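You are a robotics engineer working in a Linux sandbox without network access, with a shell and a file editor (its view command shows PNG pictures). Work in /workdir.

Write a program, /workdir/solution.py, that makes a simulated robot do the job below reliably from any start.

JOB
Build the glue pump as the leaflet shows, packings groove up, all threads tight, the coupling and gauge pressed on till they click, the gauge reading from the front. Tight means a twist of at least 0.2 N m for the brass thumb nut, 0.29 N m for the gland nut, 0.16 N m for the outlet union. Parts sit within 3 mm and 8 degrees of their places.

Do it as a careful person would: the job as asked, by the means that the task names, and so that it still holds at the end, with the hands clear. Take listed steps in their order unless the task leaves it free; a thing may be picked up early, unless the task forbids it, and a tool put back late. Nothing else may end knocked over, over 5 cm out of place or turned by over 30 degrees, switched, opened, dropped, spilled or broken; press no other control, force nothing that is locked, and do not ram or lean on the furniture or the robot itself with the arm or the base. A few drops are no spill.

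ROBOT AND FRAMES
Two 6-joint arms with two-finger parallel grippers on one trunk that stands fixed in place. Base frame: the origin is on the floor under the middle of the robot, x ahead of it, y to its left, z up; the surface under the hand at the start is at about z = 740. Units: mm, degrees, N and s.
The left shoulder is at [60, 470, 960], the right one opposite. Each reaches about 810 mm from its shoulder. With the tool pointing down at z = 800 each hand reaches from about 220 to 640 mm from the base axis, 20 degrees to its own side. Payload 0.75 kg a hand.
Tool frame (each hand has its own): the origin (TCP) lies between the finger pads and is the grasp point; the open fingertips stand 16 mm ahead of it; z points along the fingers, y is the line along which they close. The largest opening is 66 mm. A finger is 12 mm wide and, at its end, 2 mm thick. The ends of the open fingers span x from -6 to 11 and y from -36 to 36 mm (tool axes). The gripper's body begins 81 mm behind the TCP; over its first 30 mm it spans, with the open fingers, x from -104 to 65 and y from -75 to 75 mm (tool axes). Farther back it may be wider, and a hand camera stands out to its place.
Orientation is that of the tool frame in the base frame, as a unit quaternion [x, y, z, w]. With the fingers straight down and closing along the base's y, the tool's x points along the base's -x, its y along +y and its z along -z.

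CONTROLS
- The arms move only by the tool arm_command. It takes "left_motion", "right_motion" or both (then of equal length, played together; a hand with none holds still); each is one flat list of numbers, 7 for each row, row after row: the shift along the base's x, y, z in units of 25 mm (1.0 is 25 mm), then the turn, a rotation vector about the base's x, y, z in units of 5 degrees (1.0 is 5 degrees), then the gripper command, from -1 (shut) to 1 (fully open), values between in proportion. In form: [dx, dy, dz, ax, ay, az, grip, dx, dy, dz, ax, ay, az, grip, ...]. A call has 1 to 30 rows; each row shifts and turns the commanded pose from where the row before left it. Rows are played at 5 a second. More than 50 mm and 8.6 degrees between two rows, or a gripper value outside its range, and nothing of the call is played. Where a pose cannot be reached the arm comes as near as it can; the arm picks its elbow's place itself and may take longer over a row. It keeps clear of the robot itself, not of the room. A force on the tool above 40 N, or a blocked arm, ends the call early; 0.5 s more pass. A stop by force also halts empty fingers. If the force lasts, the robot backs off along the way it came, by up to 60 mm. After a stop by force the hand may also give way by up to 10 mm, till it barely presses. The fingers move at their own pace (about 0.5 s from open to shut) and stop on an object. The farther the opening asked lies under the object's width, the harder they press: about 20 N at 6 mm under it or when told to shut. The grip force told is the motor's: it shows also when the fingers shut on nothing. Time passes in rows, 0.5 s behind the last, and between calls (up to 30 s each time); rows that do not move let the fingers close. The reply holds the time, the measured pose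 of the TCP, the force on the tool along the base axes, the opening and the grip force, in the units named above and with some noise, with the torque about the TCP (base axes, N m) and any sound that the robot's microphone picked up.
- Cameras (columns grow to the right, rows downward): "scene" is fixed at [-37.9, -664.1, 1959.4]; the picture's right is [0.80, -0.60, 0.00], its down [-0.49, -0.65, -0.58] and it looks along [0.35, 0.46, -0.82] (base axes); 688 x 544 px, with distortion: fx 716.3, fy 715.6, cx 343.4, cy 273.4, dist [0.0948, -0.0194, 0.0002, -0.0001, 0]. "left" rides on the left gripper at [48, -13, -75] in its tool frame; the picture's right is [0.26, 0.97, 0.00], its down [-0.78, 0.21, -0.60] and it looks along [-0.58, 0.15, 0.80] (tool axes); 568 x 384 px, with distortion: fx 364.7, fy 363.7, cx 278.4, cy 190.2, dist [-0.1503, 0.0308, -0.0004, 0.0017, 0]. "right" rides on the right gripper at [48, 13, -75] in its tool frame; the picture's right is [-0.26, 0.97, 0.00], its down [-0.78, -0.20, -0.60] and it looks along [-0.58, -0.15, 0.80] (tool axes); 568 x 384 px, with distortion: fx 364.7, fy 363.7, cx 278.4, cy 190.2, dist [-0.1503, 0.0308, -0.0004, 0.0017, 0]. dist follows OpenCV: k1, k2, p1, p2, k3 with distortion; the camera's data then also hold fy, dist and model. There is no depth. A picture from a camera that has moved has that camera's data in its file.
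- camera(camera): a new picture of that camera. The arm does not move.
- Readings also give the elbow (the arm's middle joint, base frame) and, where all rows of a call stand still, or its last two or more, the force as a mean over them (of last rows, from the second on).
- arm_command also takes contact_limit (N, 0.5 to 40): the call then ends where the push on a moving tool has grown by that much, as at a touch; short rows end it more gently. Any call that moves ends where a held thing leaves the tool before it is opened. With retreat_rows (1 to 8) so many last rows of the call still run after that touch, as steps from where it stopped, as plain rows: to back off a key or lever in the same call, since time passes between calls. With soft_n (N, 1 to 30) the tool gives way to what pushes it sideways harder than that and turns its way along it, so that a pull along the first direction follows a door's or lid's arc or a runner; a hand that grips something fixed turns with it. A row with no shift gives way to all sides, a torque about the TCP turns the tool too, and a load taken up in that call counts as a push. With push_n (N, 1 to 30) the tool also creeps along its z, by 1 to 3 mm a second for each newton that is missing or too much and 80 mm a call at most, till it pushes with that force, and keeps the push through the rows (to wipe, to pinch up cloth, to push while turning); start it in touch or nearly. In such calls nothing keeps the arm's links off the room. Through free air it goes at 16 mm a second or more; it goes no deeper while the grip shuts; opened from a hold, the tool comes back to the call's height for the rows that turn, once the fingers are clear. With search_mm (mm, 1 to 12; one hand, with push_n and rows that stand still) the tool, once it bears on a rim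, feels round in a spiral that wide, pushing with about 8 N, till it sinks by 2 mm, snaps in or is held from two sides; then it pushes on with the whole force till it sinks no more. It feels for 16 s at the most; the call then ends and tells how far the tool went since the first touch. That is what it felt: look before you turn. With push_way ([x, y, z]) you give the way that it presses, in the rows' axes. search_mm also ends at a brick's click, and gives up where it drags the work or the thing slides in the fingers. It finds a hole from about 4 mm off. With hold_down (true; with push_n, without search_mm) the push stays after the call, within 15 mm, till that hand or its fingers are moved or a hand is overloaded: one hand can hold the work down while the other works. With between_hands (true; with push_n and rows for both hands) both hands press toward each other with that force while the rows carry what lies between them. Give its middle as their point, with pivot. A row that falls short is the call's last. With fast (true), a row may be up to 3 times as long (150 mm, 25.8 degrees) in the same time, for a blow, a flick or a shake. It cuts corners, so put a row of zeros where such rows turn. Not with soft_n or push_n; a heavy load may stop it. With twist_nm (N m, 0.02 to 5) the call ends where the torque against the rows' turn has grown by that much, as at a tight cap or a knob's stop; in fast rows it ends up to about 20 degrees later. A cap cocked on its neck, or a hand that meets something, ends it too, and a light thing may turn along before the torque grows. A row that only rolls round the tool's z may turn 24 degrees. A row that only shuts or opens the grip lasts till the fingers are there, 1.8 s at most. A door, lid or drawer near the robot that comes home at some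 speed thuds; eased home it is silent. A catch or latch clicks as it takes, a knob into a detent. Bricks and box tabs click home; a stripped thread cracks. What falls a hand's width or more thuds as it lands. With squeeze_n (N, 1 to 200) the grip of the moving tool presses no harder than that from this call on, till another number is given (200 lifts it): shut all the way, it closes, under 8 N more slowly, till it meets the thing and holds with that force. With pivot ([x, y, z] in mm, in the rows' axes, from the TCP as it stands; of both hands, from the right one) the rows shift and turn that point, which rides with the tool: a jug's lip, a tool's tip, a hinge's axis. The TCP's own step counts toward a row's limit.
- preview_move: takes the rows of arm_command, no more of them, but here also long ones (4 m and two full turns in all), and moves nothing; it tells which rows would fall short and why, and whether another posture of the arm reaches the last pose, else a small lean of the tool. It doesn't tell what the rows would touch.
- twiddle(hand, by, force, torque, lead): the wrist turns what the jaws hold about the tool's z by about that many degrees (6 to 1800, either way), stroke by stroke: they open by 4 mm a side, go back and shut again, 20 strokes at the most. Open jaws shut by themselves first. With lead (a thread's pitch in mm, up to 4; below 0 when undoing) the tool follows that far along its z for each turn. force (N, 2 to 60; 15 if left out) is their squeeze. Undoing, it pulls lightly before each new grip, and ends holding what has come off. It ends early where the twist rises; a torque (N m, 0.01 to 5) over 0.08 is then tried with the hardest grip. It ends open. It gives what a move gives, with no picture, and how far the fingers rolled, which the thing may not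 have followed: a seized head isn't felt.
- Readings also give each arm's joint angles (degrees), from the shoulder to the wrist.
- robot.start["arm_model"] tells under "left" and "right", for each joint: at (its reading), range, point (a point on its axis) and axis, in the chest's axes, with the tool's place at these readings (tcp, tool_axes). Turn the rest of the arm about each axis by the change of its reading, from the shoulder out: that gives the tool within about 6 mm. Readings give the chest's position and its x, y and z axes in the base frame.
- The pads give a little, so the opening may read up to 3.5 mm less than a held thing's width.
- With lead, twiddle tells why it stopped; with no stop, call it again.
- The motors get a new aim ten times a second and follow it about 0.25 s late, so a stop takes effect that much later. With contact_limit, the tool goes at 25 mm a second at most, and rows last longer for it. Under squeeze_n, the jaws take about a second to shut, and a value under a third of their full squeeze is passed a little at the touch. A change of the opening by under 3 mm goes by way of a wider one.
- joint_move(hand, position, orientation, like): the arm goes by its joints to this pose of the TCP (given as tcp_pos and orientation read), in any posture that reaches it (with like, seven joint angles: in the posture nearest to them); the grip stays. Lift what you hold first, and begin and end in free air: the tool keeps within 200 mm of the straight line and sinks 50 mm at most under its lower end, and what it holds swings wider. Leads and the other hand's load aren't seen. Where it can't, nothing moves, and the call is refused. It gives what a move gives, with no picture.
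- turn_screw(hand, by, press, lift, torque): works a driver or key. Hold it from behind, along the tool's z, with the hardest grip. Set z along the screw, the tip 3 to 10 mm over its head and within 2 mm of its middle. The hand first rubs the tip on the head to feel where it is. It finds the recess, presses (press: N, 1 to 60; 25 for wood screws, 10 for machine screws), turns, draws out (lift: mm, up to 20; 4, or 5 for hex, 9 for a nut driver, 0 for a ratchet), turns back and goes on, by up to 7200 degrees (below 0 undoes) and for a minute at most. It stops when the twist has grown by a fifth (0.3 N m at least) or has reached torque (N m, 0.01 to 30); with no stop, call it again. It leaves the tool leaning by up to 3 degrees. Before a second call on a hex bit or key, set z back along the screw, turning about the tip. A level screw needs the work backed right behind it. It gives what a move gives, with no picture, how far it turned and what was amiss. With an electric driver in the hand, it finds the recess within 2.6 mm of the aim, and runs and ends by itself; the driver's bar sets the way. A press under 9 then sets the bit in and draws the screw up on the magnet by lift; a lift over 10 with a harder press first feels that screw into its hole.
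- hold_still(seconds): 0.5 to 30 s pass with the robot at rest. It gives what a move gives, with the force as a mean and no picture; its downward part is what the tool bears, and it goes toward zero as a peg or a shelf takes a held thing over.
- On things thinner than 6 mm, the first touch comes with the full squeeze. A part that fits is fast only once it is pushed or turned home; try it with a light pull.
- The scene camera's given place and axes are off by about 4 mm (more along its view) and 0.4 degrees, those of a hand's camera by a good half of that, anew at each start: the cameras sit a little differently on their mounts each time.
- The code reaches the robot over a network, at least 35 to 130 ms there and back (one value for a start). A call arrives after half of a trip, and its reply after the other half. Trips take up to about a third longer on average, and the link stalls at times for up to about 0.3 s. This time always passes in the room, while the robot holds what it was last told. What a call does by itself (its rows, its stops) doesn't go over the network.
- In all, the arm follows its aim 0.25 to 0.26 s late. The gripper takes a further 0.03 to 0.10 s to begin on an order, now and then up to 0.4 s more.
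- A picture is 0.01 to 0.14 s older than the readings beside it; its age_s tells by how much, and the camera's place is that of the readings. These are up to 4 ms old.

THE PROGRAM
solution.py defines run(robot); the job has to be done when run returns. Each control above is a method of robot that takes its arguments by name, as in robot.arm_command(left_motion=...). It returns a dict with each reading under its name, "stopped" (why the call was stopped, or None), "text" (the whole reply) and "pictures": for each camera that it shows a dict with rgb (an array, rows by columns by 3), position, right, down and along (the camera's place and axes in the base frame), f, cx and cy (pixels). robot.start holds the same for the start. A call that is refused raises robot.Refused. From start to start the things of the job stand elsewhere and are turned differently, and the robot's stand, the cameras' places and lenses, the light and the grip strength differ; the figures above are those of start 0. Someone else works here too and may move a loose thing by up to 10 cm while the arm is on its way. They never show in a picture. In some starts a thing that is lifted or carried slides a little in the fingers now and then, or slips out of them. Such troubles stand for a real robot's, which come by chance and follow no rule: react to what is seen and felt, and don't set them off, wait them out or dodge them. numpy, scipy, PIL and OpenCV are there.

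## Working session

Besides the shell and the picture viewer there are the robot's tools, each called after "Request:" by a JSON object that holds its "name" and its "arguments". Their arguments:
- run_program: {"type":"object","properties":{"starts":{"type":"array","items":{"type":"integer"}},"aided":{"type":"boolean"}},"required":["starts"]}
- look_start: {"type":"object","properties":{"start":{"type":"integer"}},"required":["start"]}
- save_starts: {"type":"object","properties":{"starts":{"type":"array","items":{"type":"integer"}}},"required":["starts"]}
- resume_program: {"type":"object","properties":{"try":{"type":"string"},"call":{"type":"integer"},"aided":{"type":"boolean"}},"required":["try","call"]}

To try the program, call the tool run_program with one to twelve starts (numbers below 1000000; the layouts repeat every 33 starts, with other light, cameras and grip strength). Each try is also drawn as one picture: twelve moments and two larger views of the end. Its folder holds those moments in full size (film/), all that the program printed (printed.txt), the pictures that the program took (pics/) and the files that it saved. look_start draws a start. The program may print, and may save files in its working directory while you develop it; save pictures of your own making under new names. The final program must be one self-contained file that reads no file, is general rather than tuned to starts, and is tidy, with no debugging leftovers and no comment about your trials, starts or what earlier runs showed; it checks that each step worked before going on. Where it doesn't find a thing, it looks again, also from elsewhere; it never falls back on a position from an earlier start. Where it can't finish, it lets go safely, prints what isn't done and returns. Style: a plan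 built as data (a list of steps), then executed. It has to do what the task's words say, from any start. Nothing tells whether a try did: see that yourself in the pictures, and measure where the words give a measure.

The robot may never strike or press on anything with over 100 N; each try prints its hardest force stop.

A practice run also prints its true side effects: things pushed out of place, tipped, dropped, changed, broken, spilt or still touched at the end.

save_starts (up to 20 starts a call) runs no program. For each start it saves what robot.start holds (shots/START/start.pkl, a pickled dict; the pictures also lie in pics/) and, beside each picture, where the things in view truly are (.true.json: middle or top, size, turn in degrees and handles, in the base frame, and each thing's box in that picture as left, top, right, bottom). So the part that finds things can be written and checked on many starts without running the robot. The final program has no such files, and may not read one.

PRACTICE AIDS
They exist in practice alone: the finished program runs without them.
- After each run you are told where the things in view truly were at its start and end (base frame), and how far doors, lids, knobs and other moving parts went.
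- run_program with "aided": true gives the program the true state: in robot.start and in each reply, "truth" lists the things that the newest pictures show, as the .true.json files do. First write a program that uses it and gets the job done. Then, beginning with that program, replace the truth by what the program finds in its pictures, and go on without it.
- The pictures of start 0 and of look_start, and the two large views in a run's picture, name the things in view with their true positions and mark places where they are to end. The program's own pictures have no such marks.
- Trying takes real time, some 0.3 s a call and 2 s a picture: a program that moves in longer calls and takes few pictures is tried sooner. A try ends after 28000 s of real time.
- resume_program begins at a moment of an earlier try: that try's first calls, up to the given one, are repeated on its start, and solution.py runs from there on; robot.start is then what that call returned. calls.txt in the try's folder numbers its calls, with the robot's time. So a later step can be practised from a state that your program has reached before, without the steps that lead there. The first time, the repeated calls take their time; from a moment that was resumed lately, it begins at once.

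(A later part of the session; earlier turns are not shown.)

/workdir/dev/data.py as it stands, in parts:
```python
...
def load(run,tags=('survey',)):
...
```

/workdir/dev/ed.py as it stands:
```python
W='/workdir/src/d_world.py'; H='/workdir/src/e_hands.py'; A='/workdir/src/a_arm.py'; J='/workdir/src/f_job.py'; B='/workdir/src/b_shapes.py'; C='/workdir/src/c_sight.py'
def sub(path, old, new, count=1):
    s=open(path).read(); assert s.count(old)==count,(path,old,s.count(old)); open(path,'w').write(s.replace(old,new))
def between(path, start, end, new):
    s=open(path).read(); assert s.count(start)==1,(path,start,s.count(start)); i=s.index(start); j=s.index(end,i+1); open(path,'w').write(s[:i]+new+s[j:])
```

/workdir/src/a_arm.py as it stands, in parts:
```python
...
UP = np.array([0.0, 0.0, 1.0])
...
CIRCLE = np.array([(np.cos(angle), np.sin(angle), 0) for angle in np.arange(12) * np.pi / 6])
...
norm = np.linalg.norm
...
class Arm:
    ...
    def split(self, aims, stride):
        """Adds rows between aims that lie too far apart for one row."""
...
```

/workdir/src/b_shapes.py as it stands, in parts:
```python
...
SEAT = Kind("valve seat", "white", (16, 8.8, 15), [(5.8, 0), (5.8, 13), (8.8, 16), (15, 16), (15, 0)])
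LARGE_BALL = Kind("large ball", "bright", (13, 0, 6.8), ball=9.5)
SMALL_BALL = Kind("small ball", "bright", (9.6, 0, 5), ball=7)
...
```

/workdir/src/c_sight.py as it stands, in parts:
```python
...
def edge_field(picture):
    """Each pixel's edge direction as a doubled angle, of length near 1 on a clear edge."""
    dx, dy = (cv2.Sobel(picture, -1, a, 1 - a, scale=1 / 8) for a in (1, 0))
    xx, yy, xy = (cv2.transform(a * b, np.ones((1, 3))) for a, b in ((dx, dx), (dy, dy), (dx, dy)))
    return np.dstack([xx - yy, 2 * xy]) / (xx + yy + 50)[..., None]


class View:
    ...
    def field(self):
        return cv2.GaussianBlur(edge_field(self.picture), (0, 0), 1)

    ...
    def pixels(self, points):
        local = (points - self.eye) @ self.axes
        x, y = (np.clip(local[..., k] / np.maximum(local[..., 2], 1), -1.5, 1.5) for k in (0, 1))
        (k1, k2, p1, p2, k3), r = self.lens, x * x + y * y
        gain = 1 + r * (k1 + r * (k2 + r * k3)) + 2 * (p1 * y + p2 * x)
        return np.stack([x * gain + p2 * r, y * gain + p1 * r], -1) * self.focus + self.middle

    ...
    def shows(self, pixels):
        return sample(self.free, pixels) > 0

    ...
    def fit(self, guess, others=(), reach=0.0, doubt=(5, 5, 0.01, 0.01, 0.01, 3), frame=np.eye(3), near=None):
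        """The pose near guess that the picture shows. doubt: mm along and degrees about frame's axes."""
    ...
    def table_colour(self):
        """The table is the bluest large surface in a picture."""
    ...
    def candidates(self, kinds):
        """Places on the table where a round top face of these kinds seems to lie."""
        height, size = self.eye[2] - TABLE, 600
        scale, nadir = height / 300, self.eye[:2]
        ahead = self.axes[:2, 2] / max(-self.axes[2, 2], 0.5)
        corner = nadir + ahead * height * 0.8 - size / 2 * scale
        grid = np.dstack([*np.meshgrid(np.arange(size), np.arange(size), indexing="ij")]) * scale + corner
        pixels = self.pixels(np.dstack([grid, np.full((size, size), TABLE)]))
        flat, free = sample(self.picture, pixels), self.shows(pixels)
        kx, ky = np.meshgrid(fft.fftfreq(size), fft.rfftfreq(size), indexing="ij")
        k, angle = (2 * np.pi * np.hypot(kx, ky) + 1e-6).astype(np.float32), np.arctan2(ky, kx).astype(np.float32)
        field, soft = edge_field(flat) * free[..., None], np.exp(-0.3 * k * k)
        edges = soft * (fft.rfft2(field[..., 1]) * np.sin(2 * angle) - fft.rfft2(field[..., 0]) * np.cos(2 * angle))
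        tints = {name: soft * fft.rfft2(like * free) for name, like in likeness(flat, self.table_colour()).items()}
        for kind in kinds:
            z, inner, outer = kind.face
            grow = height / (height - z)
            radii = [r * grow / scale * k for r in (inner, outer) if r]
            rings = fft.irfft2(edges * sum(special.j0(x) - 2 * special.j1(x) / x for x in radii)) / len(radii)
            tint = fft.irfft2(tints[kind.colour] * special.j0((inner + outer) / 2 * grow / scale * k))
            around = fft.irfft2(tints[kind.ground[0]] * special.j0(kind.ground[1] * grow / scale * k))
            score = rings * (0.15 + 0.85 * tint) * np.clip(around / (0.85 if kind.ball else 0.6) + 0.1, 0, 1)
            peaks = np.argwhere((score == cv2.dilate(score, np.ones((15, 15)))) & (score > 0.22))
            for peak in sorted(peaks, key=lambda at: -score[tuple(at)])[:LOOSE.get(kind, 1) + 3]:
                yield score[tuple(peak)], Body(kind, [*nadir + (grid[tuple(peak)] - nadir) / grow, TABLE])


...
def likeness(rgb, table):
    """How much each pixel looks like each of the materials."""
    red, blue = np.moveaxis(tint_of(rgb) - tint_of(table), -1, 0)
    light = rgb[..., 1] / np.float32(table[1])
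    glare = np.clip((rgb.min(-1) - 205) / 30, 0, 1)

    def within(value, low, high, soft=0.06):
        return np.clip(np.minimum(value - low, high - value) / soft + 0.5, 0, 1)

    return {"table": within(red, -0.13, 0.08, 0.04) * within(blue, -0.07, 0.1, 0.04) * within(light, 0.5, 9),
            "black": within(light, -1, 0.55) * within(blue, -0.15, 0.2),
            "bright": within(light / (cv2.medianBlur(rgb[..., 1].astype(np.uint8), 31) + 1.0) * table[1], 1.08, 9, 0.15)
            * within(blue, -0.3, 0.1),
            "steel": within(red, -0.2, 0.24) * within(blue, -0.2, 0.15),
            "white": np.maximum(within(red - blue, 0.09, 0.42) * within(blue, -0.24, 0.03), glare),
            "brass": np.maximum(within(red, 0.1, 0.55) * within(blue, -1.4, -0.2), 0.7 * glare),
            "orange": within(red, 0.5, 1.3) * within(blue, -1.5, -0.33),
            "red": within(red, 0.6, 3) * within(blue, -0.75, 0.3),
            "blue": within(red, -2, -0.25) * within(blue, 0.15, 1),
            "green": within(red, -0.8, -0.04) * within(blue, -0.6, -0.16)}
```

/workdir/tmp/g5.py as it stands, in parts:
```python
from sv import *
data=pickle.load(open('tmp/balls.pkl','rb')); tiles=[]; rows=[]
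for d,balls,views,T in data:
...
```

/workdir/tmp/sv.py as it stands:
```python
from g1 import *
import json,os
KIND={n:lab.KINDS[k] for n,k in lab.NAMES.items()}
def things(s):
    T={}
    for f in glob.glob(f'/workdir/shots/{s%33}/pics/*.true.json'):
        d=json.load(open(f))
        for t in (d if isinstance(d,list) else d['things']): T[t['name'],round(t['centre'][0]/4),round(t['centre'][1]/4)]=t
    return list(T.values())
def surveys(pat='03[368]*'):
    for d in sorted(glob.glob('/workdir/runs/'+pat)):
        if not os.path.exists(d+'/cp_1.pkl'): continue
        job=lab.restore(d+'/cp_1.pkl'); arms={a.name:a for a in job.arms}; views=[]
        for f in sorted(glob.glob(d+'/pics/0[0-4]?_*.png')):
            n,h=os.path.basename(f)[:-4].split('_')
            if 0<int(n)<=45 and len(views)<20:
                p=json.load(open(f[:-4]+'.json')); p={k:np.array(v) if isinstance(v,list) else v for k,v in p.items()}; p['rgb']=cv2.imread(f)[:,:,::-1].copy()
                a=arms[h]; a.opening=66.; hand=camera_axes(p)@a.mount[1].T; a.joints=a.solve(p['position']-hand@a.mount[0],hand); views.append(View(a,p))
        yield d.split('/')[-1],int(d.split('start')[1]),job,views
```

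View /workdir/tmp/a.jpg

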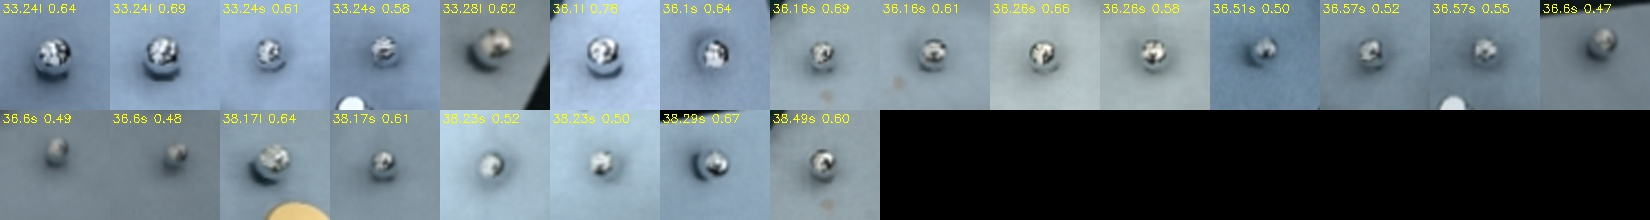

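```bash
cd /workdir; cp -r src src_v5; python3 - <<'E'
import sys; sys.path.insert(0,'dev')
from ed import *
between(C,"        field, soft = edge_field(flat)","            peaks = np.argwhere",'''        field, soft = edge_field(flat), np.exp(-0.3 * k * k)
        edges = soft * (fft.rfft2(field[..., 1] * free) * np.sin(2 * angle) - fft.rfft2(field[..., 0] * free) * np.cos(2 * angle))
        maps = {name: soft * fft.rfft2(like * free) for name, like in likeness(flat, self.table_colour()).items()}
        maps["mottled"] = soft * fft.rfft2(norm(field, axis=2) ** 2 * free)
        for kind in kinds:
            z, inner, outer = kind.face
            grow = height / (height - z)

            def round_about(name, *radii):
                return fft.irfft2(maps[name] * sum(special.j0(r * grow / scale * k) for r in radii)) / len(radii)

            score = np.clip(round_about(*kind.ground) / (0.85 if kind.ball else 0.6) + 0.1, 0, 1)
            if kind.ball:
                score *= round_about("mottled", 0.5 * outer, outer, outer) * np.clip(1.1 - 4 * round_about("mottled", outer + 8, outer + 11), 0, 1)
                score *= round_about(kind.colour, outer / 2)
            else:
                radii = [r * grow / scale * k for r in (inner, outer) if r]
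                score *= fft.irfft2(edges * sum(special.j0(x) - 2 * special.j1(x) / x for x in radii)) / len(radii)
                score *= 0.15 + 0.85 * round_about(kind.colour, (inner + outer) / 2)
''')
between(C,'            "bright": within','            "steel":','            "mirror": within(red, -0.2, 0.35) * within(blue, -0.32, 0.15),\n')
sub(B,'"bright"','"mirror"',2)
E
cat > tmp/g6.py <<'E'
from sv import *
data=pickle.load(open('tmp/balls.pkl','rb')); tiles=[]; rows=[]
for d,balls,views,T in data[int(sys.argv[1])::2]:
    res={n:[] for n in balls}; false=[]
    for v in views:
        cands=[(s,g,v.fit(g,reach=2,doubt=(5,5,4,1,1,1))) for s,g in v.candidates([LARGE_BALL,SMALL_BALL])]
        for name,b in balls.items():
            k=lab.KINDS[name]
            if v.shows(v.pixels((b+k.ball*UP)[None]+k.ball*1.2*CIRCLE)).all():
                near=[(s*f.support,g.kind is k) for s,g,f in cands if norm(g.base-b)<7]
                res[name].append('%.2f/%.2f'%tuple(max([m for m,o in near if o==w],default=0) for w in (1,0)))
        for s,g,f in cands:
            if all(norm(g.base-b)>12 for b in balls.values()) and s*f.support>.12:
                t=min(T,key=lambda t:norm(g.base[:2]-t[1][:2])); false.append(f'{g.kind.name[0]}{s*f.support:.2f}@'+(t[0].split()[-1] if norm(g.base[:2]-t[1][:2])<35 else str(g.base[:2].round().astype(int).tolist()).replace(' ','')))
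    print(d[1:],' | '.join(n[0]+' '+' '.join(r) for n,r in res.items()),'F',' '.join(sorted(false,key=lambda s:s[1:],reverse=True)[:6]),flush=True)
E
(OMP_NUM_THREADS=1 python3 tmp/g6.py 0 > tmp/a.txt 2>&1 &); OMP_NUM_THREADS=1 python3 tmp/g6.py 1 > tmp/b.txt 2>&1; sleep 5; cat tmp/a.txt tmp/b.txt
```

```text
33_start0 l 0.21/0.00 0.00/0.00 0.39/0.25 | s 0.30/0.17 0.34/0.26 0.30/0.00 F s0.34@[532,364] l0.28@[530,364] s0.28@[501,344] s0.27@[613,-61] l0.26@packing s0.25@[343,294]
33_start13 l 0.19/0.16 0.28/0.25 | s 0.30/0.00 0.27/0.23 0.35/0.20 0.38/0.00 F s0.29@[491,272] s0.27@ball l0.25@ball s0.22@[486,276] s0.21@[503,323] l0.21@[488,272]
33_start24 l 0.00/0.00 0.24/0.00 0.26/0.00 0.19/0.00 | s 0.20/0.00 0.33/0.37 0.29/0.26 F s0.25@[493,-40] s0.22@[569,-38] s0.21@piston s0.16@[494,-34] s0.15@cylinder s0.14@[620,411]
33_start28 l 0.25/0.16 0.20/0.00 0.15/0.00 | s 0.19/0.00 0.28/0.00 0.30/0.20 0.32/0.21 0.34/0.00 F s0.38@[346,532] s0.30@[560,-77] s0.27@[558,-70] s0.26@packing s0.26@[329,560] l0.20@[345,533]
33_start8 l 0.13/0.00 0.26/0.00 0.27/0.00 0.19/0.00 0.00/0.00 F s0.31@[435,561] s0.30@[484,535] s0.30@[277,190] l0.28@[482,533] s0.27@[276,196] s0.26@[378,404]
36_start11 l 0.00/0.00 0.21/0.00 0.33/0.00 0.24/0.21 | s 0.22/0.00 0.28/0.24 0.30/0.22 0.36/0.30 F s0.32@[477,-73] s0.30@[482,-71] s0.28@packing l0.27@[475,-71] l0.25@[360,555] s0.24@[359,555]
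36_start26 l 0.18/0.00 0.26/0.00 0.29/0.23 0.28/0.00 | s 0.13/0.00 0.37/0.39 0.25/0.24 F s0.40@[245,549] s0.35@[540,-33] s0.25@[463,-38] l0.25@[245,547] s0.18@packing s0.18@nut
36_start35 l 0.16/0.00 0.00/0.00 0.00/0.00 0.25/0.30 | s 0.18/0.00 0.23/0.00 0.29/0.19 F s0.39@[541,649] s0.30@[547,603] l0.26@[542,647] s0.23@[593,620] s0.22@ring s0.21@[583,112]
36_start51 l 0.23/0.24 0.21/0.23 0.26/0.23 | s 0.29/0.14 0.23/0.23 0.28/0.30 F s0.33@[484,-41] s0.26@[484,-33] l0.21@packing l0.21@nut s0.20@[557,-36] s0.17@nut
36_start6 s 0.00/0.24 0.18/0.27 0.00/0.20 0.00/0.00 F l0.36@[425,359] l0.32@[433,357] s0.31@[430,-81] s0.27@[435,-72] l0.27@[431,362] s0.26@[572,508]
36_start9 l 0.00/0.00 0.00/0.00 0.19/0.00 | s 0.20/0.15 0.23/0.18 0.30/0.00 F l0.34@[414,457] s0.30@piston s0.30@[509,0] l0.30@[426,442] s0.29@[421,5] s0.26@[428,3]
38_start17 l 0.33/0.00 0.20/0.00 0.23/0.00 0.00/0.00 0.17/0.00 0.19/0.28 0.18/0.22 | s 0.28/0.00 0.33/0.00 0.30/0.23 0.33/0.00 F s0.34@piston s0.24@[628,138] s0.23@[347,535] s0.22@[562,85] s0.22@[280,520] s0.18@[426,371]
38_start21 l 0.00/0.00 0.36/0.16 0.19/0.00 | s 0.35/0.00 0.24/0.22 F s0.28@[260,91] l0.24@[260,90] s0.23@[591,181] s0.21@[529,-8] l0.19@[525,-5] s0.17@cylinder
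38_start23 l 0.20/0.00 0.29/0.18 | s 0.26/0.23 0.28/0.28 F s0.31@[484,-67] s0.25@[277,0] s0.23@[257,-5] s0.20@[501,-12] l0.19@[558,202] s0.19@[518,88]
38_start29 l 0.24/0.00 0.16/0.00 | s 0.23/0.17 0.24/0.18 0.40/0.00 F s0.29@[441,-81] s0.27@[364,-74] s0.25@packing s0.25@[505,-35] l0.24@ball s0.24@[503,-25]
38_start32 s 0.24/0.25 0.25/0.13 0.23/0.16 0.00/0.00 F l0.35@[235,256] s0.32@[521,106] s0.28@[352,595] l0.24@[236,246] s0.23@[624,-276] l0.22@[236,250]
38_start7 s 0.25/0.00 0.14/0.14 0.25/0.27 F s0.31@[345,-64] l0.26@[284,229] s0.24@[276,233] s0.23@[467,-210] l0.20@[277,231] s0.19@[463,-254]
33_start12 s 0.27/0.00 0.37/0.34 F s0.35@ball s0.35@[594,525] s0.26@ball l0.24@ball s0.23@[617,548] l0.22@ball
33_start19 l 0.32/0.24 0.37/0.25 0.00/0.00 | s 0.30/0.17 0.26/0.26 0.27/0.31 0.28/0.00 F s0.39@[291,546] s0.31@[525,35] s0.28@[534,97] s0.26@[203,552] s0.25@[266,566] l0.25@[205,550]
33_start27 l 0.22/0.00 0.22/0.00 | s 0.00/0.10 F s0.27@[280,-10] s0.26@[497,118] l0.25@[310,441] s0.23@piston l0.20@packing s0.20@[307,441]
33_start3 l 0.26/0.00 0.20/0.00 F s0.40@[464,427] s0.40@[459,427] l0.37@[464,429] l0.33@[458,426] l0.30@[456,424] s0.29@[465,424]
36_start1 l 0.24/0.00 0.19/0.00 0.31/0.00 | s 0.28/0.19 0.33/0.00 0.33/0.34 F s0.23@[376,-33] s0.21@nut s0.20@[294,139] l0.18@nut s0.18@casting l0.18@[289,511]
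36_start16 l 0.35/0.00 0.32/0.00 | s 0.34/0.29 0.29/0.00 0.31/0.33 F s0.29@[584,-264] s0.26@[735,326] l0.24@[733,327] s0.22@[749,392] l0.22@[746,389] s0.22@[588,-103]
36_start31 l 0.32/0.00 0.20/0.00 0.00/0.00 | s 0.28/0.00 0.28/0.28 0.33/0.26 0.39/0.23 0.36/0.30 F s0.28@[587,-93] s0.26@[580,-85] s0.24@[540,404] l0.22@[535,403] l0.18@[585,-87] l0.18@[452,-118]
36_start4 l 0.26/0.21 0.26/0.00 | s 0.25/0.00 0.32/0.16 0.27/0.15 0.00/0.00 F s0.26@[514,372] s0.21@[499,-60] s0.21@[236,544] l0.20@[236,544] l0.19@[512,364] s0.15@[518,-58]
36_start57 l 0.00/0.00 0.25/0.00 | s 0.26/0.00 0.26/0.26 0.26/0.19 F s0.30@[494,-40] s0.27@ring s0.26@piston s0.17@cylinder s0.17@[484,355] s0.16@[614,252]
36_start60 l 0.29/0.22 0.33/0.26 | s 0.20/0.15 F s0.28@cylinder s0.25@[278,-10] s0.23@[305,439] l0.22@cylinder l0.22@[305,440] s0.18@[498,119]
38_start15 l 0.21/0.21 0.00/0.00 0.19/0.00 | s 0.31/0.18 F s0.35@[386,-103] s0.34@[526,-56] s0.31@piston s0.27@[526,-49] s0.27@[467,-108] s0.25@[323,502]
38_start20 l 0.25/0.32 0.26/0.00 0.25/0.00 | s 0.26/0.16 0.21/0.13 0.36/0.19 F s0.46@[504,572] s0.30@[559,546] l0.29@[504,569] s0.24@[650,176] s0.22@ring l0.22@[555,546]
38_start22 l 0.27/0.18 0.26/0.00 | s 0.24/0.18 0.23/0.00 0.14/0.00 0.36/0.20 F s0.25@[274,430] s0.22@[507,47] s0.22@[358,-13] s0.21@[581,45] l0.21@[279,429] l0.18@[359,-12]
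38_start25 s 0.16/0.14 0.20/0.18 0.23/0.17 0.21/0.16 F s0.24@[505,46] s0.18@[505,43] l0.17@ball s0.17@ball l0.16@ball s0.16@ball
38_start30 l 0.21/0.21 0.24/0.18 0.14/0.00 | s 0.00/0.00 0.20/0.00 0.30/0.00 0.29/0.00 F s0.30@[559,-41] s0.29@[554,-36] s0.29@[414,-82] l0.26@[557,-37] s0.25@[496,-22] s0.19@nut
38_start49 l 0.35/0.18 0.34/0.18 0.36/0.19 | s 0.33/0.00 0.26/0.00 0.36/0.28 F s0.29@[583,-267] s0.25@[750,390] l0.25@[730,327] s0.24@[735,324] l0.23@[747,390] s0.23@[448,-184]
```

```bash
cd /workdir; ls; wc -l src/*; diff -rq src src_v5
```

```text
dev
follow.txt
pics
runs
shots
solution.py
src
src_v1
src_v2
src_v3
src_v4
src_v5
start0
tmp
      0 src/__pycache__
    394 src/a_arm.py
    209 src/b_shapes.py
    282 src/c_sight.py
    285 src/d_world.py
    515 src/e_hands.py
    505 src/f_job.py
   2190 total
Files src/b_shapes.py and src_v5/b_shapes.py differ
Files src/c_sight.py and src_v5/c_sight.py differwc: src/__pycache__: Is a directory
```

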